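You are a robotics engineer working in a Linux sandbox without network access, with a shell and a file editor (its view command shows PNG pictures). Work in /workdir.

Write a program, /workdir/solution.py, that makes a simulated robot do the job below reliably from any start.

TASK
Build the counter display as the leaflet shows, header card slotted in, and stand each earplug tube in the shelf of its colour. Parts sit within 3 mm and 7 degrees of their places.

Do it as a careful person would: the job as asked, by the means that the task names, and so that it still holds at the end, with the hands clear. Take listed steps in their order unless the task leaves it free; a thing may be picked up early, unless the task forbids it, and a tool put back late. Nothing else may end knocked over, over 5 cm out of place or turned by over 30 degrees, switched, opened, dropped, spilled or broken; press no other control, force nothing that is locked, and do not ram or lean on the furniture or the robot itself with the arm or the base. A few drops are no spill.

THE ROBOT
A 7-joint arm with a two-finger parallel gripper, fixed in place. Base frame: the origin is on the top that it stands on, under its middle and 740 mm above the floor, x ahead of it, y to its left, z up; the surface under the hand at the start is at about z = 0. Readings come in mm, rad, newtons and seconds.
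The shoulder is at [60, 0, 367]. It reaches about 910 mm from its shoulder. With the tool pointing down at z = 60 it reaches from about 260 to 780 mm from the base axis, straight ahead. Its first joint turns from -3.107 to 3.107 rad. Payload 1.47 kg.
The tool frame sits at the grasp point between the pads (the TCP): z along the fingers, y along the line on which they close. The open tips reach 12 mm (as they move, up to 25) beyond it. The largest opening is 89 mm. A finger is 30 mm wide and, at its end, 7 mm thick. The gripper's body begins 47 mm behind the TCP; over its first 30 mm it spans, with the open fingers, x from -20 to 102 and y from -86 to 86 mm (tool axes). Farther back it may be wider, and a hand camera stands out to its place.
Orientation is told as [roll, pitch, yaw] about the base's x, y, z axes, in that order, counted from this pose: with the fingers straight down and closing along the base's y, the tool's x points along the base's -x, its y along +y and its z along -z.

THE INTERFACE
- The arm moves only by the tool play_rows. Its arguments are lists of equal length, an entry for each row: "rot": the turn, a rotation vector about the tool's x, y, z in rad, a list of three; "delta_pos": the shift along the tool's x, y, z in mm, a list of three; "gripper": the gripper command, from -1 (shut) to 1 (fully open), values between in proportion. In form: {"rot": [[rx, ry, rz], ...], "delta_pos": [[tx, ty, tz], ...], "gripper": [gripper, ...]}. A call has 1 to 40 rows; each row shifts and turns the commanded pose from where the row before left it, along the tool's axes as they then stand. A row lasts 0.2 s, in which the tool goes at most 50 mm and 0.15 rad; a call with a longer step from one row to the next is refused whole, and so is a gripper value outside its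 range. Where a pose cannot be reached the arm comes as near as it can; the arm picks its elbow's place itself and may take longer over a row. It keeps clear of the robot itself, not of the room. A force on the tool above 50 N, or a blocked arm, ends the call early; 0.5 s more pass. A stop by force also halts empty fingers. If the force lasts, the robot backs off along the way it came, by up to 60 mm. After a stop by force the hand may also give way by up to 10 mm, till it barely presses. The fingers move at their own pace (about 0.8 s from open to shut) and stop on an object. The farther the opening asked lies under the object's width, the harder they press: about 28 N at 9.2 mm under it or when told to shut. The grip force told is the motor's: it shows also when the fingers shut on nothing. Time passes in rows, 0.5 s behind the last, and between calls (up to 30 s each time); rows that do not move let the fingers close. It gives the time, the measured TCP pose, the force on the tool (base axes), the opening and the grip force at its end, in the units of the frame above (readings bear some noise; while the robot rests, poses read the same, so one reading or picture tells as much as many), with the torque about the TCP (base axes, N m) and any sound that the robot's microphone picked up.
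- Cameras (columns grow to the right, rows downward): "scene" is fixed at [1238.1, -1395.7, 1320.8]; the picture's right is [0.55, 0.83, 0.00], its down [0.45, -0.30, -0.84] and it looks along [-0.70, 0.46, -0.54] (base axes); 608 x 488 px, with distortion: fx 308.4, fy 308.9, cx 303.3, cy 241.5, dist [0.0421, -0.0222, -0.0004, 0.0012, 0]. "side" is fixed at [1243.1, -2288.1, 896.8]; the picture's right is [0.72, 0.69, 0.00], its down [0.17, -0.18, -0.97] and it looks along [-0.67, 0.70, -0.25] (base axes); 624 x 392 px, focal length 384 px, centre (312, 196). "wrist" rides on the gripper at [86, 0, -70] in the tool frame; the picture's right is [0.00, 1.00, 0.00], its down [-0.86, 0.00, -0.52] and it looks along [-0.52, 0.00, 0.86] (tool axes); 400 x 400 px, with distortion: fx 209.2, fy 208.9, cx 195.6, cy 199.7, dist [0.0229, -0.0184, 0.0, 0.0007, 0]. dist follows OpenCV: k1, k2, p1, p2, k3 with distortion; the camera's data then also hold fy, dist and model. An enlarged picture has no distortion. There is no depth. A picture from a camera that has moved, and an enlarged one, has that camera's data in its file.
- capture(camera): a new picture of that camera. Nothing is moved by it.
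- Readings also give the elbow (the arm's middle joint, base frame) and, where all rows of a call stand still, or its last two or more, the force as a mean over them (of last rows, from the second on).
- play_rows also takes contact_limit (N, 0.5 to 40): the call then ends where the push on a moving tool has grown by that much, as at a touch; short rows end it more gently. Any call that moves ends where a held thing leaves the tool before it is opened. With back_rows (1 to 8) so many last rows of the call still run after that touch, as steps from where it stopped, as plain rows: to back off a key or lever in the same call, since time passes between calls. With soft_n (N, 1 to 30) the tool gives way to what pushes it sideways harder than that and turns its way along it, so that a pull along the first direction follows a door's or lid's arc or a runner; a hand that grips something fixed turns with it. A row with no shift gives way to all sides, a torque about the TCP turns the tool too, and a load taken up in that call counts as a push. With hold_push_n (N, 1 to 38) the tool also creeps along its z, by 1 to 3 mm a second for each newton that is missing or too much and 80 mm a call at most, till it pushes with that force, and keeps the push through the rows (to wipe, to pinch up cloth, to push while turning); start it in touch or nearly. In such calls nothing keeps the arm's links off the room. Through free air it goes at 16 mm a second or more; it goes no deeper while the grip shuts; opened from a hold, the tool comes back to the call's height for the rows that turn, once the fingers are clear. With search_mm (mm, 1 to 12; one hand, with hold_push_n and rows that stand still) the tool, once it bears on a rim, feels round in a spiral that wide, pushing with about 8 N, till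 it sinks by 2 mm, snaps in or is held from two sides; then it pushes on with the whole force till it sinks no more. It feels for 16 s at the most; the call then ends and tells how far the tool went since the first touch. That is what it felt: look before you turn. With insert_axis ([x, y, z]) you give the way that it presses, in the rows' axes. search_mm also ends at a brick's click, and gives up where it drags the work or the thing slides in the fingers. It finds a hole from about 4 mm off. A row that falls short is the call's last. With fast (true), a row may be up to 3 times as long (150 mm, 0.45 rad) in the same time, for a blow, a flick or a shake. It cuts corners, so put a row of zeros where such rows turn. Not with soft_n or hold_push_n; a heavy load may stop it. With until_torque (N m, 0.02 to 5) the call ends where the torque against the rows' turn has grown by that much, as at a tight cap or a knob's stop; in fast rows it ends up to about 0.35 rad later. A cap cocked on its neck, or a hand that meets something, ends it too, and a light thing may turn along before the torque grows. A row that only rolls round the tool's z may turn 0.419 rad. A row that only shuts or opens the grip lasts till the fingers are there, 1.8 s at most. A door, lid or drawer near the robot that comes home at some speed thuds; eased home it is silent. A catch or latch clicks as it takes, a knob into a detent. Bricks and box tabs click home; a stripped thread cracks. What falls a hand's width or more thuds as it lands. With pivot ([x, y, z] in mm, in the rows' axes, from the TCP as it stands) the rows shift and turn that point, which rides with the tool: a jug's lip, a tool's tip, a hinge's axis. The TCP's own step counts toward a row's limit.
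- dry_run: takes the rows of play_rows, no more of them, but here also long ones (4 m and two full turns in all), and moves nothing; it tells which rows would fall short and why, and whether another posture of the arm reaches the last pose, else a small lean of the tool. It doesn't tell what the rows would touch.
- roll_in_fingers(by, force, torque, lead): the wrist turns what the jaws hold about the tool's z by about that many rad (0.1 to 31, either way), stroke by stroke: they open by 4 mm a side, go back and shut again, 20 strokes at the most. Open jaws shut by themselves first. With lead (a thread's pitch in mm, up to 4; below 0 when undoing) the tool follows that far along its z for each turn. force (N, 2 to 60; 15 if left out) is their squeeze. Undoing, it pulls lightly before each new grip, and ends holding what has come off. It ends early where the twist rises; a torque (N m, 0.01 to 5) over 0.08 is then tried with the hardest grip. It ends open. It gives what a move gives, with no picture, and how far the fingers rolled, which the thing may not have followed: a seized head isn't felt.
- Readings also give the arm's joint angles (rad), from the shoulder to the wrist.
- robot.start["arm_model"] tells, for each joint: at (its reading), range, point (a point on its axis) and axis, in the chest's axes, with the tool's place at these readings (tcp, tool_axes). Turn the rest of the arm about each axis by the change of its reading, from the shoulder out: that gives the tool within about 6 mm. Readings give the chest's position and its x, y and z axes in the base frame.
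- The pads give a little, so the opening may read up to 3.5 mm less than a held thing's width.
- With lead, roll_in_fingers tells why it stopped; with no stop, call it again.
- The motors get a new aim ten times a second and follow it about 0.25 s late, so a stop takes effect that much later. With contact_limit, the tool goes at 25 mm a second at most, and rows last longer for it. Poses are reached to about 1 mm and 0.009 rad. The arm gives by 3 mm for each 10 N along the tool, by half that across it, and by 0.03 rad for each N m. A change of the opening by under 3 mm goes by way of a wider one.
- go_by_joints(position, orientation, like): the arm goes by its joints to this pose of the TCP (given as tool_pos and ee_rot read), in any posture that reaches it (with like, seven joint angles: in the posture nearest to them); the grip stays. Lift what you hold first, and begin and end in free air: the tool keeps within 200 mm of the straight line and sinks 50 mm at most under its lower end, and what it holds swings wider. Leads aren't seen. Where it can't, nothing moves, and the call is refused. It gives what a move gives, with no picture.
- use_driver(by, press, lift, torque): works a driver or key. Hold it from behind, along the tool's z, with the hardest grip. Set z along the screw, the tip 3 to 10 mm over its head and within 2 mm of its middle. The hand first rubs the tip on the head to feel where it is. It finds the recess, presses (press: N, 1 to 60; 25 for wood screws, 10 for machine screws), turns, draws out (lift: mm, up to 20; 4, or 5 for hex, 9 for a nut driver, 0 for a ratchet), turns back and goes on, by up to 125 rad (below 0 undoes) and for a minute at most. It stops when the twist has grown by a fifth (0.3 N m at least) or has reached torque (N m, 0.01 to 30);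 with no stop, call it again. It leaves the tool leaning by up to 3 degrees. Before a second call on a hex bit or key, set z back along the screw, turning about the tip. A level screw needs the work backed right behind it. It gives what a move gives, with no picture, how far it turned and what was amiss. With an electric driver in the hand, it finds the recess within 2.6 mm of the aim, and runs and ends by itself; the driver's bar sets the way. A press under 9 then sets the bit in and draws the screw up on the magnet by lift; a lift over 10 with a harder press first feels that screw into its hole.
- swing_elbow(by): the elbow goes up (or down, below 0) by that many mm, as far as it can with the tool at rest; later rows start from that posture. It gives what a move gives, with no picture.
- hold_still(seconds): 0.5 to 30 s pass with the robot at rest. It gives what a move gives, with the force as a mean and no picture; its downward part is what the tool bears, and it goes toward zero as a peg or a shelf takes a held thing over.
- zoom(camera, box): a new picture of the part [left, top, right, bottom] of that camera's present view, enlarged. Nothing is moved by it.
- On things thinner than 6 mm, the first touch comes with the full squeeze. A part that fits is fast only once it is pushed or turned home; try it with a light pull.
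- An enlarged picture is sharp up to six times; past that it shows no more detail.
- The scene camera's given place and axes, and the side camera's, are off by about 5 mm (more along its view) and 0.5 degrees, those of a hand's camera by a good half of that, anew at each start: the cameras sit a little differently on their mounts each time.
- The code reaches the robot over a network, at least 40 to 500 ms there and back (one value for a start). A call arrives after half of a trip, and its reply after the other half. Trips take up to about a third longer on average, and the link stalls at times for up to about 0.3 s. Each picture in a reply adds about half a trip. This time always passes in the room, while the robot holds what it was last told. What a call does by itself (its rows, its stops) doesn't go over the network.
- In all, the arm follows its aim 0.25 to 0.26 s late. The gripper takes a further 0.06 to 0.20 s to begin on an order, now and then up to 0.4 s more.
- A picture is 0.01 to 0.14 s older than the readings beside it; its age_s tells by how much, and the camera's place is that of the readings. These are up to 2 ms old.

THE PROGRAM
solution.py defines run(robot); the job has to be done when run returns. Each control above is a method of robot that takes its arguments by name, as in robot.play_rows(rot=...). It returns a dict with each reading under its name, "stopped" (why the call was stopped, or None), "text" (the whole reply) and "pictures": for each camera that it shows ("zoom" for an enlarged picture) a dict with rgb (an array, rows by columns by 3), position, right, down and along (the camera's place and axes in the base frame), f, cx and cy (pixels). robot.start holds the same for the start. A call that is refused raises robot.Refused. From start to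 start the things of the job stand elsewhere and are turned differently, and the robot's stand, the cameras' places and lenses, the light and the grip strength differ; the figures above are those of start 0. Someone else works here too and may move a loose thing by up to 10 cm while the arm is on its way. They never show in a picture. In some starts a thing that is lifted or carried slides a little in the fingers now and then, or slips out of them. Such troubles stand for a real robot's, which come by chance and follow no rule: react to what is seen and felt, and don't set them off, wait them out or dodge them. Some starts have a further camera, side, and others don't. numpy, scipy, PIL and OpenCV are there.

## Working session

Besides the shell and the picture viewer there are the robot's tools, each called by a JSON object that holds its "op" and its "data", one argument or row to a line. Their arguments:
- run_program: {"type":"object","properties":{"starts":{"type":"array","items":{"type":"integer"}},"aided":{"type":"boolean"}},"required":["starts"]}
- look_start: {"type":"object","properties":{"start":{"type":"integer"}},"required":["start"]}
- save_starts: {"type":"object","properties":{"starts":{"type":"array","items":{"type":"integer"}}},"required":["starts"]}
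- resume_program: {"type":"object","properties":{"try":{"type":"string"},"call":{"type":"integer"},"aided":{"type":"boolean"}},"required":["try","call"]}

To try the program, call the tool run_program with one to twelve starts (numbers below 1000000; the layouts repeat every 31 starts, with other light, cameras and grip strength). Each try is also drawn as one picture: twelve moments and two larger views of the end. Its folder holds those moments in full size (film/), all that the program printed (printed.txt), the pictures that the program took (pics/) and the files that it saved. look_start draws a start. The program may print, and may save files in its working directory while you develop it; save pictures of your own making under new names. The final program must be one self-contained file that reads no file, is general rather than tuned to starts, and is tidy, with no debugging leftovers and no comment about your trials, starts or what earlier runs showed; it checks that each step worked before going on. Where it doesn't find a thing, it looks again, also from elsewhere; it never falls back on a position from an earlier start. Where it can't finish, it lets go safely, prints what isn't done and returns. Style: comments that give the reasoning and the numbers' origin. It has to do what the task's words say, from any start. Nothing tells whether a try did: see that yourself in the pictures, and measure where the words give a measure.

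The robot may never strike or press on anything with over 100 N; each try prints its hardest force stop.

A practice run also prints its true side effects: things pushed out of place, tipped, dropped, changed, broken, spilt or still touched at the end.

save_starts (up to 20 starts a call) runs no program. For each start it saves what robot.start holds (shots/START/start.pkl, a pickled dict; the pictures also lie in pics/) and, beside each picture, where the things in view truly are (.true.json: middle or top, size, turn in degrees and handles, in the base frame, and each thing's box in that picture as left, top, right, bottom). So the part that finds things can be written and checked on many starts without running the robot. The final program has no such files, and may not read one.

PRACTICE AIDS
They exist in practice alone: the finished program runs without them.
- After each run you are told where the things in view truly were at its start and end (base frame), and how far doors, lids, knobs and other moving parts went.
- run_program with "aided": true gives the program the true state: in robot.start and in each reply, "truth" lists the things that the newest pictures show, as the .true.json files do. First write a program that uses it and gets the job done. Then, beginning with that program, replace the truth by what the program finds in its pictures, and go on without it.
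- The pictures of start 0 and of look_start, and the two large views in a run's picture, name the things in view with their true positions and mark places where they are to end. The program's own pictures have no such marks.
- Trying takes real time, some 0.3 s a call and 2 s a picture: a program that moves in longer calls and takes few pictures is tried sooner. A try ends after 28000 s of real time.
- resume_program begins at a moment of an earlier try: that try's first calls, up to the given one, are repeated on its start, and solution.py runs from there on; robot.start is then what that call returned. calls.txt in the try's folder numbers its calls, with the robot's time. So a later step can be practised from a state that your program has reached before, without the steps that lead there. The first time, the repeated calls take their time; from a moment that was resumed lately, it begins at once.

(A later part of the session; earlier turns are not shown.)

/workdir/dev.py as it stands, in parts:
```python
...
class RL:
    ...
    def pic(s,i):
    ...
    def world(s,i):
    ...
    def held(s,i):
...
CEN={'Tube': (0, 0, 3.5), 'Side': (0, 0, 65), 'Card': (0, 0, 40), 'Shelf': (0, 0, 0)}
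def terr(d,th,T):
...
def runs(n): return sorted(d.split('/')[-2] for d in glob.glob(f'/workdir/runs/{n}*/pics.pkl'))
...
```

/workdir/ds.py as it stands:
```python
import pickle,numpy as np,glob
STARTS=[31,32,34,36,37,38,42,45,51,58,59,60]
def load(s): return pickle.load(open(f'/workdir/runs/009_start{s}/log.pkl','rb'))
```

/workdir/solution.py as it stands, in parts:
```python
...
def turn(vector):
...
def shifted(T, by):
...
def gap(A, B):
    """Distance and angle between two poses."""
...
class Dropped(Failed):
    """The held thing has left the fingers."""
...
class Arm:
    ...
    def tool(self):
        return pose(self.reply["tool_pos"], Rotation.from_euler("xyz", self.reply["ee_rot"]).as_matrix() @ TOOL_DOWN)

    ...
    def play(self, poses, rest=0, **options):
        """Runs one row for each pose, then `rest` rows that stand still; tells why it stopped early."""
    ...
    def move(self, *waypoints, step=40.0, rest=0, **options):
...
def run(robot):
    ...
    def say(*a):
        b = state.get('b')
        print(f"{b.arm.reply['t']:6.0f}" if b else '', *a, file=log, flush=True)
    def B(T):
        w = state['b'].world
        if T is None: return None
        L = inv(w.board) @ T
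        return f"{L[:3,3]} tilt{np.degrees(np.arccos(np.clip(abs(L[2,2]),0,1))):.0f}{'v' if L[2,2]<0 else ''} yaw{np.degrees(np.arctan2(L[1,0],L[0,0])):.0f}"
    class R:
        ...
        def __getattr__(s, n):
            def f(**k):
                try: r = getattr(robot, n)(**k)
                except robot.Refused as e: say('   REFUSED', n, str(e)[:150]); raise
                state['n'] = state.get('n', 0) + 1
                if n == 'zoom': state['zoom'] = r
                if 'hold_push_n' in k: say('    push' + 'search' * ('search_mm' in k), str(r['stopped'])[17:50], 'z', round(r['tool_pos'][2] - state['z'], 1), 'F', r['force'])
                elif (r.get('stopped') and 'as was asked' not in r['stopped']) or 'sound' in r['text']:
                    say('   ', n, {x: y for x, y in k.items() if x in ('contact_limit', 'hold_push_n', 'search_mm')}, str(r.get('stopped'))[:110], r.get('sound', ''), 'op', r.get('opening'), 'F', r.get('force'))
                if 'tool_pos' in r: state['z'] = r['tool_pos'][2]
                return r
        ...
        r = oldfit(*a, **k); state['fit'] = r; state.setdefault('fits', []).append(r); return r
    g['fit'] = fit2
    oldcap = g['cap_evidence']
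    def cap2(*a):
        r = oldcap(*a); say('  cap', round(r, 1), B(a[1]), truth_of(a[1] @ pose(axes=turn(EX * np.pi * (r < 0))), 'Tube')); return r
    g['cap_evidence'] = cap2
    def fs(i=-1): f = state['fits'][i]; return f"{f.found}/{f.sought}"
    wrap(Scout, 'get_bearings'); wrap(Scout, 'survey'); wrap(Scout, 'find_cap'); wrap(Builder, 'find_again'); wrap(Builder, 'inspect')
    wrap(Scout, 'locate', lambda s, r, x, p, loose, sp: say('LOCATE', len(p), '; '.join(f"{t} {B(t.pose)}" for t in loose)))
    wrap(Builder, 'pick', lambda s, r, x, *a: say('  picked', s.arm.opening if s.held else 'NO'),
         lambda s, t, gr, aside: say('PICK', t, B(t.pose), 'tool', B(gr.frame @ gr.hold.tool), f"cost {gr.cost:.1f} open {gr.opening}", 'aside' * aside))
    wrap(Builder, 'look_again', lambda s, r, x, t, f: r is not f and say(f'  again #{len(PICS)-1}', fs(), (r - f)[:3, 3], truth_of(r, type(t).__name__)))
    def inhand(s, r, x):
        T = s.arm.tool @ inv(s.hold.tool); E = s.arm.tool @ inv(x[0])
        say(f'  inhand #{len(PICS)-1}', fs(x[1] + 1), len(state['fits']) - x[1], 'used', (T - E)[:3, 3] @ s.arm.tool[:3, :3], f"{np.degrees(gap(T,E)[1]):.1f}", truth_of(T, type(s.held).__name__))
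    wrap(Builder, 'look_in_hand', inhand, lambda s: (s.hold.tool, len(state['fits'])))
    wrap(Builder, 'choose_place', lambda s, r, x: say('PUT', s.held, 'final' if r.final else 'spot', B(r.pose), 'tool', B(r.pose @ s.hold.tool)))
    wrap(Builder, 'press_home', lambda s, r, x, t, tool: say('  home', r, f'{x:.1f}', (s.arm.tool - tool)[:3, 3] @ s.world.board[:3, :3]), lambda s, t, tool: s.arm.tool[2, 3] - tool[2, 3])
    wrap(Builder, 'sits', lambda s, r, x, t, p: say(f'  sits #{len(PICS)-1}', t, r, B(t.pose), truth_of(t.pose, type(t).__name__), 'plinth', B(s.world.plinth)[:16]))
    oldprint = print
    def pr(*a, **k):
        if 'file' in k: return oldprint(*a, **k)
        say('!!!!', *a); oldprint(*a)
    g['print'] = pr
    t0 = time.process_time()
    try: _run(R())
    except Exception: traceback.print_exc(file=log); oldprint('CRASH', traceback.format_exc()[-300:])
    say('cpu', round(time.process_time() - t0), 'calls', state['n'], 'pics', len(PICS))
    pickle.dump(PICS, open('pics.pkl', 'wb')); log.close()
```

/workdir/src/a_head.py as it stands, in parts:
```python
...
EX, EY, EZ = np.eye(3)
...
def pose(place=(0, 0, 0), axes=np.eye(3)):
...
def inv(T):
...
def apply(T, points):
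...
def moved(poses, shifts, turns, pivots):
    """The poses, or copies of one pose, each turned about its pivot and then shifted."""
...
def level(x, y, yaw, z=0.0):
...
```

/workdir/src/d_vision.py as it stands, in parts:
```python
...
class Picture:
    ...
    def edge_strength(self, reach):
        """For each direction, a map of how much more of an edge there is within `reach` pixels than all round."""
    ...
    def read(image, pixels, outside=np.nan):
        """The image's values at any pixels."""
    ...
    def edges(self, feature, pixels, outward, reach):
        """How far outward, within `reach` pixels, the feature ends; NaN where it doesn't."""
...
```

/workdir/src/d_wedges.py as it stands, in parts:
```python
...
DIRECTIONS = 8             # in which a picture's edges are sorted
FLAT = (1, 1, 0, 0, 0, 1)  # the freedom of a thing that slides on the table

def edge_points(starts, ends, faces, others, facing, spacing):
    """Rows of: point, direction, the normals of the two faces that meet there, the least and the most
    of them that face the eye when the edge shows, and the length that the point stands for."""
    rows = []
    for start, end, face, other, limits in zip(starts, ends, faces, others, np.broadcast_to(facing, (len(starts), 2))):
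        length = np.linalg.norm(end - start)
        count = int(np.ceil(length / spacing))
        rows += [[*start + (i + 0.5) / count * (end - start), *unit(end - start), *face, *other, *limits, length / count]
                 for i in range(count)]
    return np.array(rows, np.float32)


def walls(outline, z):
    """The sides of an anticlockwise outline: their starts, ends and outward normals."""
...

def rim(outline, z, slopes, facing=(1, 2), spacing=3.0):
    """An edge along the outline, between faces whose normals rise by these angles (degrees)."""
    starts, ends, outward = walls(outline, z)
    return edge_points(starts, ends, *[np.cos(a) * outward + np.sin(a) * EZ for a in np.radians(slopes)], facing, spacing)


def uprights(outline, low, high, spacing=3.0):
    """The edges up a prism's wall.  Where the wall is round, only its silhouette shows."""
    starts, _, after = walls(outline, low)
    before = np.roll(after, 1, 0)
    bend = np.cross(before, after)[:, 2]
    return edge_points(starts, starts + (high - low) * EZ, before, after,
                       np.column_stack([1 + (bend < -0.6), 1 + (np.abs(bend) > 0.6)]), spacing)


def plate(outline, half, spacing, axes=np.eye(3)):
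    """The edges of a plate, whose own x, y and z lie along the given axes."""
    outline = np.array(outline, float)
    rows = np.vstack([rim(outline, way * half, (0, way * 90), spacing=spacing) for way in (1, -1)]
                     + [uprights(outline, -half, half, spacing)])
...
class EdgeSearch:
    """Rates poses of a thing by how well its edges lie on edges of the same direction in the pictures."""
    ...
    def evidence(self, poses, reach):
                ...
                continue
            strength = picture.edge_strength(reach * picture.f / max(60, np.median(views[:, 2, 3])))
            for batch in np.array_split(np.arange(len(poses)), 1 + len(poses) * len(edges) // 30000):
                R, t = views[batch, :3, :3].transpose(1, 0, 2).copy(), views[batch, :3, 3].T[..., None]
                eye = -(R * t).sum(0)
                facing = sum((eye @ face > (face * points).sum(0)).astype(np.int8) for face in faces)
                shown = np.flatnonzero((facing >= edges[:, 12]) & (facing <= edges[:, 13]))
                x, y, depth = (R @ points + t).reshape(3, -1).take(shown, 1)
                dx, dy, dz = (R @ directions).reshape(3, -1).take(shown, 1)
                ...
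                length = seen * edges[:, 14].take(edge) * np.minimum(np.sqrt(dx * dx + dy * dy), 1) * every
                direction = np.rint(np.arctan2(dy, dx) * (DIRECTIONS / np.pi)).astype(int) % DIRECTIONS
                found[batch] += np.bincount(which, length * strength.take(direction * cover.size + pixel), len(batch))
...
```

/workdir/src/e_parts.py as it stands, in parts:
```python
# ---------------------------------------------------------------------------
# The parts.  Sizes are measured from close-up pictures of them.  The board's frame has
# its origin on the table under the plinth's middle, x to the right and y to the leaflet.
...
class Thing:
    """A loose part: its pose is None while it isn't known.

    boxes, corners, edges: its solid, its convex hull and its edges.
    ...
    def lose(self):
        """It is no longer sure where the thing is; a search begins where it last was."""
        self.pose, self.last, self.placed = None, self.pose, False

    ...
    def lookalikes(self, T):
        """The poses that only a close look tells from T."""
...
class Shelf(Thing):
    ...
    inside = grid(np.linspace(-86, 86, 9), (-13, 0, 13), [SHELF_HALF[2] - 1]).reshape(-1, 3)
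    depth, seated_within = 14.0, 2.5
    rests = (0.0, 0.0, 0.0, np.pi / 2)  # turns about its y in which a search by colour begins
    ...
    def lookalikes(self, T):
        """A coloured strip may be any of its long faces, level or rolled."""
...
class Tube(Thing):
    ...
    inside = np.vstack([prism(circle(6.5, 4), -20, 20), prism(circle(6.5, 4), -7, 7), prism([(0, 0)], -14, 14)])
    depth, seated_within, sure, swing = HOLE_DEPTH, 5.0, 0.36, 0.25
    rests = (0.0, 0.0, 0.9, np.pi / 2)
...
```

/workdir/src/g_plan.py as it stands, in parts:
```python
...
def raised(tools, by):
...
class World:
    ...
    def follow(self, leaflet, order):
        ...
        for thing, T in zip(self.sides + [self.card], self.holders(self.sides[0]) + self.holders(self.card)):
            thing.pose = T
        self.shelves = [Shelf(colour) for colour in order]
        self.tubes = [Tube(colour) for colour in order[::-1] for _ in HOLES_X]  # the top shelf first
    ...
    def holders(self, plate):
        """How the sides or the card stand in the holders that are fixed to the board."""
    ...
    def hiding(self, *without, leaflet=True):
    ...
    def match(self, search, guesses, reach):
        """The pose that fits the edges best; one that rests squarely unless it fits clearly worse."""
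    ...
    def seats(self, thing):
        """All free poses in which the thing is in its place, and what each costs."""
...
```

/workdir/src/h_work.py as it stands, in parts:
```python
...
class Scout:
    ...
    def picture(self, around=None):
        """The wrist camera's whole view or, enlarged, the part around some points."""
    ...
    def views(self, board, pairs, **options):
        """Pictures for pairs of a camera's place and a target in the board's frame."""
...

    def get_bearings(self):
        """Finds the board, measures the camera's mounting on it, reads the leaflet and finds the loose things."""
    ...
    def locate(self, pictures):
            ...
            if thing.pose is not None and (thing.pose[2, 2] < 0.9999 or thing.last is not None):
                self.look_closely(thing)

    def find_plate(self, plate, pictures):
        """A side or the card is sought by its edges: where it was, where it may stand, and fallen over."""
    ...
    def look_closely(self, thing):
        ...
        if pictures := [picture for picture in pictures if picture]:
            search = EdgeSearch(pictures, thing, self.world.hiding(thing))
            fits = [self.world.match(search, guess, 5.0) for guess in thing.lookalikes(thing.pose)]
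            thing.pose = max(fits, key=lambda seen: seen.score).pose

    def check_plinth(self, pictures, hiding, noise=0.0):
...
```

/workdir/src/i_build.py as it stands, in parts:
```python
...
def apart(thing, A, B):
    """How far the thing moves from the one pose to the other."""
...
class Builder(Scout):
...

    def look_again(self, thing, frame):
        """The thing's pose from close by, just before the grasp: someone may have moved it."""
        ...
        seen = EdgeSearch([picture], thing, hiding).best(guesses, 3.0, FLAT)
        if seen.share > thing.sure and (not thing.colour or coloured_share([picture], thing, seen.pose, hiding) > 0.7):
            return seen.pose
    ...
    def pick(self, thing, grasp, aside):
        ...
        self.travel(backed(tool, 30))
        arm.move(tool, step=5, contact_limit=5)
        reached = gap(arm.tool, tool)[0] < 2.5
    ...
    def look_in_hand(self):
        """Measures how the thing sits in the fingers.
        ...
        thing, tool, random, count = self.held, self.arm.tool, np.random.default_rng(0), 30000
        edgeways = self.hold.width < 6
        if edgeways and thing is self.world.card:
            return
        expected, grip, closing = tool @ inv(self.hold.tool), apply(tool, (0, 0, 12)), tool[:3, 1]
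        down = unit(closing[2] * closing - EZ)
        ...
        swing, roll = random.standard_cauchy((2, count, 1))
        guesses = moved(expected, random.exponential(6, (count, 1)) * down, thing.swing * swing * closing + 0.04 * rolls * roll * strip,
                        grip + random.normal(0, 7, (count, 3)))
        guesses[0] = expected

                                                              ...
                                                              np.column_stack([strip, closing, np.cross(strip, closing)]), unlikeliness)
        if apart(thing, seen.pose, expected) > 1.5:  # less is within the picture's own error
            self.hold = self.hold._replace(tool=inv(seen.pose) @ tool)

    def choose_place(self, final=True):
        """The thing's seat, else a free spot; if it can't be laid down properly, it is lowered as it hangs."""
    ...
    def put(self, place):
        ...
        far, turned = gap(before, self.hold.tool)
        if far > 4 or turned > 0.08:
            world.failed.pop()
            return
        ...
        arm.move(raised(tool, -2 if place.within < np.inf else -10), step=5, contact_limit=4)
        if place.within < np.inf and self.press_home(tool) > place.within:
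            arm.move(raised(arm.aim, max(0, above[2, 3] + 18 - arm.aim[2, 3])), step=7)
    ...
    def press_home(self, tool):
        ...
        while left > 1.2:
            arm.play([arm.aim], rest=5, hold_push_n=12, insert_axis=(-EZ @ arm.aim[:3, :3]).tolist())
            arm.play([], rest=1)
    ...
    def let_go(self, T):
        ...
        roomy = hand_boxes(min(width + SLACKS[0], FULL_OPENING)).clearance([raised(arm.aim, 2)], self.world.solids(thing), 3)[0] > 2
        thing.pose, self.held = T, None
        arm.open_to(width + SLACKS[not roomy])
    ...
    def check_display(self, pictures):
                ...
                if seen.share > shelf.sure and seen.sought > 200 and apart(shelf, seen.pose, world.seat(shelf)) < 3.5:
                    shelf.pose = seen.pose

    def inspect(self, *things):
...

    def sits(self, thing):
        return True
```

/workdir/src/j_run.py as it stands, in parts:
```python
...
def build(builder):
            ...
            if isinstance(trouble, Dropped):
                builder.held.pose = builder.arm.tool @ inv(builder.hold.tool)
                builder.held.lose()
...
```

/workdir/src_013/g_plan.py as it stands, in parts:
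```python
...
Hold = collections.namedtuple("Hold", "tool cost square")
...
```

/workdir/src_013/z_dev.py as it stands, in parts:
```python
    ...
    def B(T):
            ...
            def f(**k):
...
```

```bash
cd /workdir && sed -i 's/HOLE_DEPTH, 5.0, 0.36, 0.25/HOLE_DEPTH, 5.0, 0.4, 0.25/; s/    depth, seated_within = 14.0, 2.5/    depth, seated_within, sure = 14.0, 2.5, 0.3/' src/e_parts.py && sed -i 's/seen.pose, hiding) > 0.7)/seen.pose, hiding) > 0.6)/' src/i_build.py && cat > t3.py <<'E'
from dev import *
SEEN=[];_b=EdgeSearch.best
def best(s,*a,**k): r=_b(s,*a,**k);SEEN.append(r);return r
EdgeSearch.best=best
A={}
for run in runs('013')[int(sys.argv[1])::2]:
  R=RL(run);n=0
  for i,d in enumerate(R.L):
    if not d['tag'].endswith('look_in_hand'): continue
    th,E=R.held(i);p=R.pic(i);e0=terr(d,th,E);slid=np.linalg.norm(e0[0])>2.5 or abs(e0[1]-e0[2])>4
    if isinstance(th,Card) or (isinstance(th,Tube) and i%3 and not slid): continue
    b=Builder.__new__(Builder);b.world=R.world(i);b.held=th;b.picture=lambda a:p
    b.arm=type('A',(),dict(tool=d['tool']));b.hold=Hold(d['hold'],{Side:5,Shelf:34,Tube:18}[type(th)],True)
    t0=time.time();b.look_in_hand();T=d['tool']@inv(b.hold.tool);e=terr(d,th,T);f=SEEN[-1];dt=time.time()-t0
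    if not slid: A.setdefault(type(th).__name__,[]).append((np.linalg.norm(e0[0]),np.linalg.norm(terr(d,th,f.pose)[0]),apart(th,f.pose,E),f.share,f.sought,dt))
    if slid or apart(th,T,E)>0: print(run[9:],i,th,'before',e0[0],'%.0f/%s'%e0[1:],'after',e[0],'%.1f'%e[1],'apart %.1f share %.2f'%(apart(th,T,E),f.share),flush=True)
for k,v in A.items(): print(k,len(v),'err0 err apart share sought t\n',np.percentile(v,[0,50,90,100],axis=0))
E
(timeout 570 python3 -u t3.py 0 > v/f0.txt 2>&1 & timeout 570 python3 -u t3.py 1 > v/f1.txt 2>&1; wait; cat v/f0.txt v/f1.txt)
```

```text
100 19 side before [-0.2   0.17 -0.09] 0/0 after [-0.89 -0.43 -0.31] 0.8 apart 1.6 share 0.37
100 22 red shelf before [-0.22 -0.58  0.42] 0/0 after [0.7  0.33 0.97] 11.7 apart 4.0 share 0.40
100 25 green shelf before [ 0.61 -0.55  0.68] 0/0 after [ 0.15 -1.07  1.2 ] 11.4 apart 3.8 share 0.39
100 28 blue shelf before [-1.16  0.85 -0.59] 0/1 after [-1.94 -0.26  1.  ] 12.2 apart 4.7 share 0.38
100 177 green tube before [-0.38 -3.23  0.58] 0/1 after [ 0.48 -1.6   0.23] 1.3 apart 2.4 share 0.55
100 182 green tube before [-1.73 -1.51  1.06] 0/1 after [ 1.13 -0.38  0.14] 0.4 apart 3.3 share 0.49
107 17 side before [-0.34 -0.12  4.22] 0/1 after [-0.45 -0.2   0.66] 1.3 apart 5.2 share 0.40
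107 25 green shelf before [ 0.13  0.07 -0.57] 0/0 after [-0.39 -0.66  0.22] 10.6 apart 3.9 share 0.40
107 28 blue shelf before [ 0.34 -0.38  0.54] 0/0 after [-0.25 -0.66  1.61] 8.4 apart 2.8 share 0.47
107 42 blue tube before [-10.82 -11.34 -22.55] 0/122 after [-1.9  -2.45  0.61] 121.8 apart 73.5 share 0.56
107 57 blue tube before [ 5.74  6.14 -5.2 ] 0/9 after [ 1.15  1.18 -1.01] 8.7 apart 10.5 share 0.61
107 70 red tube before [2.35 2.05 3.31] 0/3 after [-0.32  0.13 -0.11] 4.1 apart 5.8 share 0.64
107 81 red tube before [-8.69 -9.74  4.  ] 0/28 after [-0.88 -0.36  1.07] 28.9 apart 25.2 share 0.60
107 82 red tube before [-3.46 -3.81  3.18] 0/6 after [-0.98 -1.18  1.15] 4.7 apart 5.6 share 0.63
121 17 side before [ 0.13 -0.27 -0.86] 0/0 after [ 0.23 -0.89 -1.8 ] 0.6 apart 1.9 share 0.42
94 17 side before [-0.35  0.55  0.38] 0/0 after [-0.49 -0.23  0.18] 0.6 apart 1.5 share 0.45
94 20 red shelf before [ 0.4   0.44 -0.28] 0/0 after [ 1.24 -0.31  1.25] 10.9 apart 3.7 share 0.39
94 26 blue shelf before [-1.38  0.7   0.13] 0/0 after [-0.84 -1.21  0.18] 1.1 apart 2.5 share 0.52
94 31 blue shelf before [ 0.99 -0.16  0.01] 0/0 after [ 0.92 -0.98  1.25] 11.4 apart 3.4 share 0.42
94 33 blue shelf before [ 0.45 -0.02  5.01] 0/0 after [ 0.53 -0.64  1.3 ] 10.5 apart 5.0 share 0.41
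94 34 blue shelf before [0.45 0.11 0.03] 0/0 after [ 0.73 -0.73  0.85] 10.7 apart 2.9 share 0.41
98 29 red shelf before [-0.63  0.53 -0.47] 0/0 after [0.81 0.56 1.51] 13.7 apart 4.7 share 0.39
98 40 blue shelf before [ 0.36  0.04 -0.17] 0/0 after [-0.07 -0.59  0.71] 10.4 apart 3.2 share 0.41
98 46 blue tube before [ 4.3   7.29 -4.15] 0/10 after [ 3.34  5.56 -4.62] 6.7 apart 4.3 share 0.40
98 131 blue tube before [ 4.09  6.85 -4.79] 0/10 after [ 0.58  0.48 -0.38] 9.7 apart 11.4 share 0.55
Side 9 err0 err apart share sought t
 [[  0.28   0.13   0.29   0.35 170.     0.14]
 [  0.58   0.64   1.08   0.4  209.99   0.15]
 [  0.96   1.25   1.69   0.46 209.99   0.28]
 [  1.15   2.02   1.94   0.47 210.     0.32]]
Shelf 15 err0 err apart share sought t
 [[  0.4    0.73   0.73   0.38 348.88   0.33]
 [  1.     1.34   3.24   0.41 525.85   0.37]
 [  1.49   1.83   4.39   0.51 561.57   0.91]
 [  1.55   2.19   4.68   0.63 569.37   1.  ]]
Tube 13 err0 err apart share sought t
 [[  0.13   0.21   0.42   0.56 140.38   0.24]
 [  0.58   0.67   0.71   0.6  155.98   0.3 ]
 [  1.02   1.03   0.92   0.65 182.     0.7 ]
 [  1.46   1.29   1.08   0.71 184.75   0.85]]
104 29 blue shelf before [ 0.6   0.49 -4.15] 0/16 after [-1.76 -0.09 -2.64] 13.5 apart 11.3 share 0.33
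104 30 blue shelf before [0.24 0.05 0.66] 0/15 after [-0.02  0.33  0.64] 13.4 apart 4.4 share 0.44
104 32 blue shelf before [ 0.41 -0.45  3.66] 0/0 after [-0.73 -0.21  1.18] 9.5 apart 3.8 share 0.43
104 33 blue shelf before [ 0.23 -0.1   0.59] 0/0 after [-0.67 -0.37  1.42] 9.5 apart 3.0 share 0.43
104 67 blue tube before [ 7.17 -0.54 -4.56] 0/8 after [  4.94  -0.29 -32.23] 8.3 apart 28.3 share 0.41
104 68 blue tube before [ 1.96 -0.66 -1.26] 0/5 after [ 1.52 -0.67 -0.47] 5.1 apart 2.3 share 0.61
104 75 green tube before [ 2.12  0.47 -0.87] 0/2 after [ 0.31 -0.1   0.75] 2.7 apart 3.1 share 0.62
104 79 blue tube before [-3.05 -4.47 12.21] 0/23 after [ 0.53 -0.06  0.3 ] 23.4 apart 19.1 share 0.55
112 17 side before [ 0.28  0.4  19.39] 0/0 after [ 0.19 -0.02 -0.37] 0.2 apart 19.9 share 0.49
112 19 side before [-0.29  0.18 18.46] 0/2 after [-0.24 -0.14 -0.56] 1.1 apart 20.4 share 0.50
112 21 side before [ 0.81 -0.04 16.26] 0/0 after [ 0.19 -0.1  -0.34] 0.3 apart 16.8 share 0.44
112 23 side before [ 0.28 -0.43 15.19] 0/0 after [-0.37 -0.25 -0.07] 0.5 apart 15.6 share 0.51
120 29 red shelf before [0.88 0.1  0.22] 0/0 after [0.69 1.1  1.13] 11.5 apart 3.3 share 0.39
120 42 green shelf before [-0.35  0.64 -0.18] 0/0 after [-0.31 -0.09 -0.03] 9.9 apart 2.6 share 0.44
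120 45 blue shelf before [ 0.05  0.36 -0.26] 0/0 after [ 0.35 -0.36  0.71] 11.1 apart 3.2 share 0.40
120 79 red tube before [ 0.21 -1.77  5.87] 0/8 after [ 0.28 -0.24  0.37] 8.1 apart 7.4 share 0.54
122 16 side before [ 0.35  0.04 -0.26] 0/0 after [ 0.82 -1.25 -0.02] 1.0 apart 2.5 share 0.37
122 21 red shelf before [ 0.31  0.04 -0.59] 0/0 after [ 0.14 -0.38 -0.18] 10.6 apart 3.4 share 0.38
122 24 green shelf before [-0.41  0.06  0.02] 0/0 after [-0.25 -1.39  0.7 ] 12.9 apart 4.0 share 0.40
122 27 blue shelf before [1.12 0.11 0.64] 0/0 after [ 1.36 -0.27  1.72] 11.2 apart 3.5 share 0.38
96 17 side before [ 0.13 -0.42  0.43] 0/0 after [ 0.12  0.56 -1.62] 1.1 apart 3.8 share 0.34
96 22 red shelf before [-2.21  2.79  1.32] 0/4 after [-1.09 -6.03 -4.12] 23.7 apart 16.0 share 0.17
96 23 red shelf before [-1.04 -0.24 -0.58] 0/3 after [-0.43 -0.13 -1.09] 1.7 apart 1.9 share 0.48
96 28 red shelf before [-0.1  0.6 -0.5] 0/0 after [-0.21  1.41  0.36] 10.6 apart 4.1 share 0.37
96 31 green shelf before [-0.22 -0.02  0.1 ] 0/0 after [-0.36 -1.17  0.93] 12.9 apart 4.8 share 0.36
96 34 blue shelf before [-0.55 -0.24  0.  ] 0/0 after [-0.47 -1.11  0.2 ] 11.0 apart 3.5 share 0.37
99 17 side before [0.75 0.28 0.16] 0/0 after [-0.02  0.37  0.  ] 0.7 apart 1.6 share 0.42
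99 20 red shelf before [ 0.5  -0.36 -0.28] 0/0 after [ 1.44 -0.56 -0.11] 11.3 apart 3.9 share 0.38
Side 11 err0 err apart share sought t
 [[  0.19   0.37   0.5    0.34 185.     0.13]
 [  0.53   0.79   0.87   0.39 210.     0.14]
 [  0.76   1.5    2.49   0.42 210.     0.32]
 [  0.81   1.71   3.83   0.43 210.     0.36]]
Shelf 14 err0 err apart share sought t
 [[  0.24   0.32   0.8    0.36 451.05   0.32]
 [  0.68   1.38   3.35   0.39 557.07   0.35]
 [  1.13   1.69   4.1    0.48 572.63   0.86]
 [  1.29   2.21   4.8    0.48 594.72   0.9 ]]
Tube 15 err0 err apart share sought t
 [[  0.28   0.3    0.34   0.56 144.26   0.22]
 [  0.67   0.72   0.59   0.61 159.3    0.26]
 [  1.85   0.87   1.17   0.63 174.66   0.54]
 [  2.34   1.11   3.15   0.63 179.82   0.65]]
```

```bash
cd /workdir && python3 - <<'E'
p='/workdir/src/d_wedges.py';s=open(p).read()
s=s.replace('''    """Rows of: point, direction, the normals of the two faces that meet there, the least and the most
    of them that face the eye when the edge shows, and the length that the point stands for."""''','''    """Rows of: point, direction, the normals of the two faces that meet there (as long as the faces are wide),
    the least and the most of them that face the eye when the edge shows, and the length that the point stands for."""''')
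s=s.replace('''def rim(outline, z, slopes, facing=(1, 2), spacing=3.0):
    """An edge along the outline, between faces whose normals rise by these angles (degrees)."""
    starts, ends, outward = walls(outline, z)
    return edge_points(starts, ends, *[np.cos(a) * outward + np.sin(a) * EZ for a in np.radians(slopes)], facing, spacing)
''','''def rim(outline, z, slopes, facing=(1, 2), spacing=3.0, widths=(WIDE, WIDE)):
    """An edge along the outline, between faces whose normals rise by these angles (degrees)."""
    starts, ends, outward = walls(outline, z)
    faces = [width * (np.cos(a) * outward + np.sin(a) * EZ) for a, width in zip(np.radians(slopes), widths)]
    return edge_points(starts, ends, *faces, facing, spacing)
''')
s=s.replace("starts + (high - low) * EZ, before, after,","starts + (high - low) * EZ, WIDE * before, WIDE * after,")
s=s.replace("rim(outline, way * half, (0, way * 90), spacing=spacing) for way","rim(outline, way * half, (0, way * 90), spacing=spacing, widths=(2 * half, WIDE)) for way")
s=s.replace("FLAT = (1, 1","WIDE = 1000.0              # a face whose edges never seem to run together\nFLAT = (1, 1")
s=s.replace('''            strength = picture.edge_strength(reach * picture.f / max(60, np.median(views[:, 2, 3])))
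''','''            distance = max(60, np.median(views[:, 2, 3]))
            strength = picture.edge_strength(reach * picture.f / distance)
''')
s=s.replace('''                facing = sum((eye @ face > (face * points).sum(0)).astype(np.int8) for face in faces)
                shown = np.flatnonzero((facing >= edges[:, 12]) & (facing <= edges[:, 13]))
''','''                one, other = ((eye @ face - (face * points).sum(0)) / distance for face in faces)  # the faces' seeming widths
                facing = (one > 0).astype(np.int8) + (other > 0)
                shown = np.flatnonzero((facing >= edges[:, 12]) & (facing <= edges[:, 13]))
''')
s=s.replace('''                direction = np.rint(''','''                # The far edge of a face that is seen at a glance merges with the near one, and must not count again.
                length *= np.minimum(np.maximum(one, other).take(shown) / (2 * reach + 3 * distance / picture.f), 1) ** 2
                direction = np.rint(''')
open(p,'w').write(s)
p='/workdir/src/i_build.py';s=open(p).read()
s=s.replace('''        guesses = moved(expected, random.exponential(6, (count, 1)) * down, thing.swing * swing * closing + 0.04 * rolls * roll * strip,
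                        grip + random.normal(0, 7, (count, 3)))
''','''        shifts = random.exponential(6, (count, 1)) * down + np.cross(random.laplace(0, 2, (count, 3)), closing)
        guesses = moved(expected, shifts, thing.swing * swing * closing + 0.04 * rolls * roll * strip,
                        grip + random.normal(0, 7, (count, 3)))
''')
open(p,'w').write(s)
s=open('t3.py').read()
s=s.replace("if slid or apart(th,T,E)>0:","if (slid and (np.linalg.norm(e[0])>2 or abs(e[1]-e[2])>2 or f.share<.45)) or (not slid and apart(th,T,E)>2):")
open('t3.py','w').write(s)
E
(timeout 570 python3 -u t3.py 0 > v/f0.txt 2>&1 & timeout 570 python3 -u t3.py 1 > v/f1.txt 2>&1; wait; cat v/f0.txt v/f1.txt)
```

```text
100 177 green tube before [-0.38 -3.23  0.58] 0/1 after [-0.38 -3.23  0.58] 0.1 apart 0.0 share 0.53
100 182 green tube before [-1.73 -1.51  1.06] 0/1 after [ 2.26  0.46 -0.17] 1.9 apart 5.2 share 0.50
107 17 side before [-0.34 -0.12  4.22] 0/1 after [-0.39 -0.34  0.79] 1.2 apart 5.1 share 0.40
107 42 blue tube before [-10.82 -11.34 -22.55] 0/122 after [-1.66 -2.08  0.61] 121.8 apart 73.8 share 0.57
94 26 blue shelf before [-1.38  0.7   0.13] 0/0 after [-0.49 -1.    0.13] 0.9 apart 2.3 share 0.53
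Side 9 err0 err apart share sought t
 [[  0.28   0.28   0.58   0.32 170.     0.15]
 [  0.58   0.74   1.19   0.41 209.99   0.17]
 [  0.96   1.15   1.64   0.45 210.     0.21]
 [  1.15   1.37   1.79   0.46 210.     0.23]]
Shelf 15 err0 err apart share sought t
 [[  0.4    0.2    0.33   0.43 346.81   0.35]
 [  1.     0.93   1.04   0.48 404.17   0.39]
 [  1.49   1.32   1.59   0.52 413.76   0.45]
 [  1.55   1.47   2.33   0.63 429.81   0.5 ]]
Tube 13 err0 err apart share sought t
 [[  0.13   0.17   0.35   0.56 140.32   0.28]
 [  0.58   0.59   0.8    0.6  153.11   0.33]
 [  1.02   1.06   1.18   0.66 181.55   0.55]
 [  1.46   1.2    1.65   0.71 186.85   0.6 ]]
104 29 blue shelf before [ 0.6   0.49 -4.15] 0/16 after [0.41 0.43 0.52] 8.0 apart 13.1 share 0.35
104 75 green tube before [ 2.12  0.47 -0.87] 0/2 after [ 0.23 -0.13  0.71] 2.6 apart 3.2 share 0.62
112 21 side before [ 0.81 -0.04 16.26] 0/0 after [ 0.26 -0.11 -0.41] 0.5 apart 17.1 share 0.44
96 22 red shelf before [-2.21  2.79  1.32] 0/4 after [-0.32 -1.01 -1.11] 18.3 apart 27.9 share 0.31
96 23 red shelf before [-1.04 -0.24 -0.58] 0/3 after [-0.6   0.2   0.04] 1.7 apart 2.4 share 0.49
Side 11 err0 err apart share sought t
 [[  0.19   0.23   0.44   0.33 180.     0.15]
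 [  0.53   0.82   0.92   0.39 210.     0.16]
 [  0.76   1.07   1.7    0.42 210.     0.33]
 [  0.81   1.26   1.96   0.43 210.     0.35]]
Shelf 14 err0 err apart share sought t
 [[  0.24   0.43   0.56   0.43 389.49   0.35]
 [  0.68   0.79   0.86   0.47 415.93   0.38]
 [  1.13   1.31   1.35   0.49 442.21   0.42]
 [  1.29   1.65   2.44   0.49 464.88   0.44]]
Tube 15 err0 err apart share sought t
 [[  0.28   0.2    0.33   0.54 143.3    0.27]
 [  0.67   0.69   0.66   0.61 159.98   0.3 ]
 [  1.85   1.06   1.36   0.63 178.09   0.34]
 [  2.34   1.19   3.17   0.65 180.25   0.55]]
```

```bash
cd /workdir && python3 - <<'E'
p='/workdir/src/i_build.py';s=open(p).read()
s=s.replace('''        if apart(thing, seen.pose, expected) > 1.5:  # less is within the picture's own error
''','''        if apart(thing, seen.pose, expected) > (1.5 if isinstance(thing, Tube) else 2.5):  # less is the picture's own error
''')
s=s.replace('''        edgeways = self.hold.width < 6
''','''        edgeways = self.hold.width < 6
        if self.arm.opening > self.hold.width + 1.5:  # it has rolled and wedges the fingers apart
            self.hold = self.hold._replace(square=False)
''')
s=s.replace('''        if far > 4 or turned > 0.08:
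            world.failed.pop()''','''        if far > 4 or turned > 0.08 or (place.final and not self.hold.square):
            world.failed.pop()''')
s=s.replace('''    def sits(self, thing):
        return True
''','''    def sits(self, thing):
        """Whether its edges show at its seat: within the task's 3 mm and the picture's own error."""
        picture = self.picture(apply(thing.pose, thing.corners))
        seen = EdgeSearch([picture], thing, self.world.hiding(thing)).best(thing.pose, 2.0, FLAT)
        return seen.share > 0.75 * thing.sure and apart(thing, seen.pose, thing.pose) < 4.5
''')
open(p,'w').write(s)
E
cat > t3.py <<'E'
from dev import *
A={};B={}
for run in runs('013')[int(sys.argv[1])::2]:
  R=RL(run)
  for i,d in enumerate(R.L):
    if not d['tag'].endswith('inspect'): continue
    w=R.world(i);p=R.pic(i)
    for th in w.parts+w.tubes:
      if th.placed and (th in w.parts and w.parts.index(th)>=sum(t.placed for t in w.parts+w.tubes)-1 or th in w.tubes and i%3==0):
        f=EdgeSearch([p],th,w.hiding(th)).best(th.pose,2.,FLAT);e=np.linalg.norm(terr(d,th,th.pose)[0])
        if e<3: A.setdefault(type(th).__name__,[]).append((f.share,f.sought,apart(th,f.pose,th.pose),np.linalg.norm(terr(d,th,f.pose)[0][:2]),e))
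        else: print(run[9:],i,th,'off %.0f share %.2f apart %.1f'%(e,f.share,apart(th,f.pose,th.pose)))
    th=next((t for t in w.parts+w.tubes if not t.placed),None)
    if th and len(w.seats(th)[0]):
        T=w.seats(th)[0][0];f=EdgeSearch([p],th,w.hiding(th)).best(T,2.,FLAT)
        B.setdefault(type(th).__name__,[]).append((f.share,apart(th,f.pose,T)))
for k,v in A.items(): print(k,len(v),'share sought apart err err0',np.percentile(v,[0,50,100],axis=0).tolist().__repr__()[:0],*np.percentile(v,[0,50,100],axis=0),'absent',*np.percentile(B[k],[50,100],axis=0))
E
(timeout 570 python3 -u t3.py 0 > v/f0.txt 2>&1 & timeout 570 python3 -u t3.py 1 > v/f1.txt 2>&1; wait; cat v/f0.txt v/f1.txt)
cat > t4.py <<'E'
from dev import *
R=RL('013_start117')
ii=[i for i,d in enumerate(R.L) if d['tag']=='survey'][:8];w=R.world(ii[0]);P=[R.pic(i) for i in ii]
print([(t['name'],t['centre'],t.get('tilt')) for t in R.L[ii[5]]['truth'] if 'side' in t['name']],[s.pose is None for s in w.sides])
b=Builder.__new__(Builder);b.world=w;b.surveys=1
_p=plausible
def plausible(t,s,h): print('  share %.2f score %.0f'%(s.share,s.score),apply(inv(w.board),apply(s.pose,CEN[type(t).__name__])),s.pose[2,:3],terr(R.L[ii[5]],t,s.pose)[0],_p(t,s,h));return _p(t,s,h)
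import dev;dev.plausible=plausible
H=w.holders(w.sides[0])
for th,last in ((w.sides[0],H[0]),(w.card,w.holders(w.card)[0]),(w.sides[0],w.board@level(230,0,0)),(w.card,w.board@level(230,0,0))):
    old=th.pose;th.pose=None;th.last=raised(last,40);t0=time.time()
    if th is w.sides[0] and last is not H[0]: w.holders=lambda p:[]
    T=b.find_plate(th,P);print(th,round(time.time()-t0));th.pose=old if old is not None else T
E
timeout 500 python3 t4.py
```

```text
100 195 red tube off 4 share 0.35 apart 3.0
100 198 blue tube off 4 share 0.35 apart 4.5
100 198 blue tube off 6 share 0.33 apart 7.4
100 198 blue tube off 3 share 0.43 apart 4.8
100 198 green tube off 5 share 0.28 apart 5.7
100 198 red tube off 4 share 0.31 apart 5.0
100 198 red tube off 7 share 0.31 apart 6.9
107 84 blue tube off 8 share 0.09 apart 7.3
107 84 blue tube off 12 share 0.09 apart 5.4
107 84 green tube off 3 share 0.39 apart 2.6
107 84 red tube off 3 share 0.40 apart 4.4
107 84 red tube off 6 share 0.44 apart 4.5
98 132 blue tube off 13 share 0.09 apart 4.5
98 132 blue tube off 22 share 0.10 apart 3.5
Side 10 share sought apart err err0  [  0.24 631.27   0.6    0.37   0.43] [  0.28 633.33   1.     0.97   0.95] [  0.31 635.06   2.01   2.39   1.68] absent [0.05 6.64] [0.05 7.2 ]
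Shelf 12 share sought apart err err0  [  0.34 761.02   0.75   0.15   0.73] [  0.42 776.4    1.6    1.15   1.01] [  0.47 792.76   2.14   1.78   1.14] absent [0.06 6.77] [0.14 8.84]
Card 4 share sought apart err err0  [  0.47 340.29   1.47   0.42   0.59] [  0.5  354.16   1.61   0.65   0.94] [  0.51 369.82   1.95   1.11   1.91] absent [0.27 7.51] [0.34 9.98]
Tube 30 share sought apart err err0  [  0.25 149.03   0.19   0.05   0.28] [  0.38 158.65   2.01   1.02   1.51] [  0.43 168.55   3.4    3.24   2.98] absent [0.07 4.2 ] [0.12 7.46]
Side 11 share sought apart err err0  [  0.24 622.75   0.36   0.27   0.14] [  0.26 633.29   1.06   0.82   0.65] [  0.36 725.72   1.58   1.22   1.3 ] absent [0.05 6.24] [0.07 7.45]
Shelf 13 share sought apart err err0  [  0.34 736.19   0.28   0.26   0.65] [  0.39 776.9    0.95   0.77   0.81] [  0.49 793.07   2.89   2.39   1.6 ] absent [0.05 6.95] [0.08 9.39]
Card 4 share sought apart err err0  [  0.47 322.     0.82   0.64   0.21] [  0.49 334.74   1.39   0.92   0.31] [  0.5  344.11   1.8    1.75   0.84] absent [0.28 6.05] [0.32 6.3 ]
Tube 58 share sought apart err err0  [  0.31 147.79   0.25   0.09   0.16] [  0.38 149.79   1.31   0.89   0.97] [  0.49 162.87   3.84   1.85   2.76] absent [0.08 4.56] [0.16 6.45]
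[('stepped side', [220.0, 230.0, 76.0], 0), ('stepped side', [363.0, 236.0, 29.0], 85)] [True, False]
  share 0.35 score 974 [-107.31    6.1    29.68] [-0.99 -0.02  0.1 ] [-0.26  0.16  0.6 ] True
side 14
  share 0.33 score 516 [-209.73  114.33   45.71] [ 0.01 -0.07  1.  ] [ 0.42  2.49 -5.35] True
header card 7
  share 0.33 score 377 [ 7.06  0.55 19.75] [-0.99  0.04 -0.09] [114.1   -5.5   -9.33] True
side 13
  share 0.20 score 396 [ -34.66 -235.9     7.08] [-0.04 -0.99 -0.15] [ 175.16 -347.91  -44.  ] True
header card 7
```

```bash
cd /workdir && python3 - <<'E'
def sub(p,*pairs):
    s=open(p).read()
    for a,b in pairs:
        assert a in s,(p,a)
        s=s.replace(a,b)
    open(p,'w').write(s)
sub('src/e_parts.py',('''        """It is no longer sure where the thing is; a search begins where it last was."""
        self.pose, self.last, self.placed = None, self.pose, False''','''        self.pose, self.placed = None, False'''),
 ('''    """A loose part: its pose is None while it isn't known.
''','''    """A loose part: its pose is None while it isn't known; `last` is where it last stood in a holder or left the hand.
'''))
sub('src/g_plan.py',("            thing.pose = T\n","            thing.pose = thing.last = T\n"))
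sub('src/j_run.py',("builder.held.pose = builder.arm.tool @ inv(builder.hold.tool)","builder.held.last = builder.arm.tool @ inv(builder.hold.tool)"))
sub('src/i_build.py',("thing.pose, self.held = T, None","thing.pose, thing.last, self.held = T, T, None"),
 ('''                    shelf.pose = seen.pose
''','''                    motion = seen.pose @ inv(shelf.pose)
                    for thing in [shelf] + world.tubes:
                        if thing.placed and thing.colour == shelf.colour:
                            thing.pose = motion @ thing.pose
'''),
 ("seen.share > 0.75 * thing.sure and apart(thing, seen.pose, thing.pose) < 4.5","seen.share > 0.55 * thing.sure and apart(thing, seen.pose, thing.pose) < 5"))
sub('src/h_work.py',('''            search = EdgeSearch(pictures, thing, self.world.hiding(thing))
            fits = [self.world.match(search, guess, 5.0) for guess in thing.lookalikes(thing.pose)]
            thing.pose = max(fits, key=lambda seen: seen.score).pose
''','''            hiding = self.world.hiding(thing)
            search = EdgeSearch(pictures, thing, hiding)
            seen = max((self.world.match(search, T, 5.0) for T in thing.lookalikes(thing.pose)), key=lambda seen: seen.score)
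            thing.pose = seen.pose if plausible(thing, seen, hiding) else None
'''))
E
cat > src/z_dev.py <<'E'


# ---- development only ----
import pickle, time, traceback
SABOTAGE = []
_run = run
def run(robot):
    log = open('log.txt', 'w'); PICS = []; state = {'stack': [], 'n': 0}
    np.set_printoptions(precision=1, suppress=True, linewidth=200)
    def say(*a):
        b = state.get('b')
        print(f"{b.arm.reply['t']:6.0f}" if b else '', *a, file=log, flush=True)
    def B(T):
        w = state['b'].world
        if T is None: return None
        L = inv(w.board) @ T
        return f"{L[:3,3]} tilt{np.degrees(np.arccos(np.clip(abs(L[2,2]),0,1))):.0f}{'v' if L[2,2]<0 else ''} yaw{np.degrees(np.arctan2(L[1,0],L[0,0])):.0f}"
    class R:
        start = robot.start; Refused = robot.Refused
        def __getattr__(s, n):
            def f(**k):
                try: r = getattr(robot, n)(**k)
                except robot.Refused as e: say('   REFUSED', n, str(e)[:150]); raise
                state['n'] += 1
                if n == 'zoom': state['zoom'] = r
                if 'hold_push_n' in k: say('    push', str(r['stopped'])[17:50], 'z', round(r['tool_pos'][2] - state['z'], 1), 'F', r['force'])
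                elif (r.get('stopped') and 'as was asked' not in r['stopped']) or 'sound' in r['text']:
                    say('   ', n, {x: y for x, y in k.items() if x in ('contact_limit',)}, str(r.get('stopped'))[:110], r.get('sound', ''), 'op', r.get('opening'), 'F', r.get('force'))
                if 'tool_pos' in r: state['z'] = r['tool_pos'][2]
                return r
            return f
    def truth_of(T, th):
        kind = type(th).__name__
        tr = [t for t in state['zoom'].get('truth') or [] if kind.lower() in t['name']]
        if not tr or T is None: return ''
        c = apply(T, {'Tube': (0, 0, 3.5), 'Side': (0, 0, 65), 'Card': (0, 0, 40), 'Shelf': (0, 0, 0)}[kind])
        t = min(tr, key=lambda t: np.linalg.norm(t['centre'] - c))
        return f"[err {(c - t['centre']) @ state['b'].world.board[:3,:3]} tilt {np.degrees(np.arccos(np.clip(T[2,2],-1,1))):.0f}/{t.get('tilt')}]"
    def wrap(cls, name, after=None, before=None):
        old = getattr(cls, name)
        def new(self, *a, **k):
            if isinstance(self, Scout): state['b'] = self
            x = before(self, *a, **k) if before else None
            state['stack'].append(name)
            try: r = old(self, *a, **k)
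            finally: state['stack'].pop()
            if after: after(self, r, x, *a, **k)
            return r
        setattr(cls, name, new)
    def pic(s, p, x, *a, **k):
        z = state['zoom']; w = s.world; state['fit'] = None
        PICS.append(dict(tag='/'.join(state['stack']), data=z['pictures']['zoom'], tool=p.tool, opening=s.arm.opening, truth=z.get('truth'), t=s.arm.reply['t'], n=state['n'],
                         held=s.held and (w.parts + w.tubes).index(s.held), hold=s.held and s.hold.tool, mount=s.lens.mount, cast=s.lens.cast,
                         world=w and (w.board, w.plinth, w.leaflet, [(type(t).__name__, t.colour, t.pose, t.placed) for t in w.parts + w.tubes])))
    wrap(Scout, 'picture', pic)
    wrap(EdgeSearch, 'best', lambda s, r, *a, **k: state.update(fit=r))
    g = globals(); oldplausible = g['plausible']
    def plausible2(thing, seen, hiding):
        r = oldplausible(thing, seen, hiding); state['fit'] = seen
        if not r or not thing.colour: say('  plausible', thing, r, fs(), f'{seen.score:.0f}', B(seen.pose))
        return r
    g['plausible'] = plausible2
    def fs(): f = state.get('fit'); return f"#{len(PICS)-1} " + (f"{f.share:.2f}/{f.sought:.0f}" if f else '')
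    for n in ('get_bearings', 'survey'): wrap(Scout, n)
    wrap(Builder, 'inspect'); wrap(Builder, 'put')
    wrap(Scout, 'look_closely', lambda s, r, x, t: say('  close', t, fs(), B(t.pose), truth_of(t.pose, t)))
    wrap(Scout, 'locate', lambda s, r, x, p: say('LOCATE', len(p), '; '.join(f"{t} {B(t.pose)}" for t in s.world.shelves + s.world.tubes if not t.placed)))
    def picked(s, r, x, thing, *a):
        say('  picked', s.arm.opening if s.held else 'NO')
        if s.held and SABOTAGE and isinstance(thing, SABOTAGE[0][0]):
            if SABOTAGE[0][1] > 0: SABOTAGE[0] = (SABOTAGE[0][0], SABOTAGE[0][1] - 1); return
            SABOTAGE.pop(0); rng = np.random.default_rng(int(abs(s.world.board[0, 3]) * 1000)); a = s.arm
            spin = s.hold.width > 20
            a.move(shifted(a.aim, rng.uniform(0, 25) * EZ + rng.normal(0, 8, 3) * [1, 1, 0]) @ pose(axes=turn(rng.normal(0, 1, 3) * [.25 + .3 * spin, .1, .15])))
            a.holding = None; a.grip = 1.0; a.play([a.aim], rest=5); a.move(raised(a.aim, 60)); say('  SABOTAGE')
            raise Dropped('sabotage')
    wrap(Builder, 'pick', picked,
         lambda s, t, gr, aside: say('PICK', t, B(t.pose), 'tool', B(gr.frame @ gr.approach), f"cost {gr.cost:.1f} open {gr.opening:.0f}", 'askew' * (not gr.hold.square), 'aside' * aside, 'call', state['n']))
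    wrap(Builder, 'look_again', lambda s, r, x, t, f: say('  again', fs(), (r - f)[:3, 3], truth_of(r, t)))
    def inhand(s, r, x):
        T = s.arm.tool @ inv(s.hold.tool); E = s.arm.tool @ inv(x)
        say('  inhand', fs(), 'used', (T - E)[:3, 3] @ s.arm.tool[:3, :3], f"{np.degrees(gap(T,E)[1]):.1f}", 'op', s.arm.opening, truth_of(T, s.held))
    wrap(Builder, 'look_in_hand', inhand, lambda s: s.hold.tool)
    wrap(Builder, 'choose_place', lambda s, r, x, **k: say('PUT', s.held, 'final' if r.final else 'spot', B(r.pose), 'tool', B(r.pose @ s.hold.tool), 'MISS%d' % s.misses if s.misses else ''))
    wrap(Builder, 'press_home', lambda s, r, x, tool: say(f'  home {x:.1f}', (s.arm.tool - tool)[:3, 3] @ s.world.board[:3, :3]), lambda s, tool: s.arm.tool[2, 3] - tool[2, 3])
    wrap(Builder, 'sits', lambda s, r, x, t: say('  sits', t, r, fs(), f"{apart(t, state['fit'].pose, t.pose):.1f}", truth_of(t.pose, t), 'plinth', B(s.world.plinth)[:16]))
    oldprint = print
    def pr(*a, **k):
        if 'file' in k: return oldprint(*a, **k)
        say('!!!!', *a)
        if not a[0].startswith('Trying'): oldprint(*a)
    g['print'] = pr
    t0 = time.process_time()
    try: _run(R())
    except Exception: traceback.print_exc(file=log); oldprint('CRASH', traceback.format_exc()[-300:])
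    say('cpu', round(time.process_time() - t0), 'calls', state['n'], 'pics', len(PICS))
    pickle.dump(PICS, open('pics.pkl', 'wb')); log.close()
E
./build.sh dev; python3 -m pyflakes --version; cat > lint.py <<'E'
import ast,builtins,sys,re
src=open('solution.py').read().split('# ---- development only')[0];t=ast.parse(src)
defined=set(dir(builtins));used={}
for n in ast.walk(t):
    if isinstance(n,ast.Name): 
        if isinstance(n.ctx,ast.Store): defined.add(n.id)
        else: used[n.id]=1
    elif isinstance(n,(ast.FunctionDef,ast.ClassDef)): defined.add(n.name)
    elif isinstance(n,ast.arg): defined.add(n.arg)
    elif isinstance(n,ast.alias): defined.add((n.asname or n.name))
    elif isinstance(n,ast.ExceptHandler) and n.name: defined.add(n.name)
print('undefined',[u for u in used if u not in defined])
print('unused',[d for d in defined-set(dir(builtins)) if len(re.findall(r'\b'+d+r'\b',src))<2])
print('long',[i+1 for i,l in enumerate(src.split('\n')) if len(l)>130])
E
python3 lint.py
```

```text
1880 solution.py
undefined []
unused []
long [1014, 1070, 1216, 1476, 1592, 1600, 1660]
python3.13: No module named pyflakes
```

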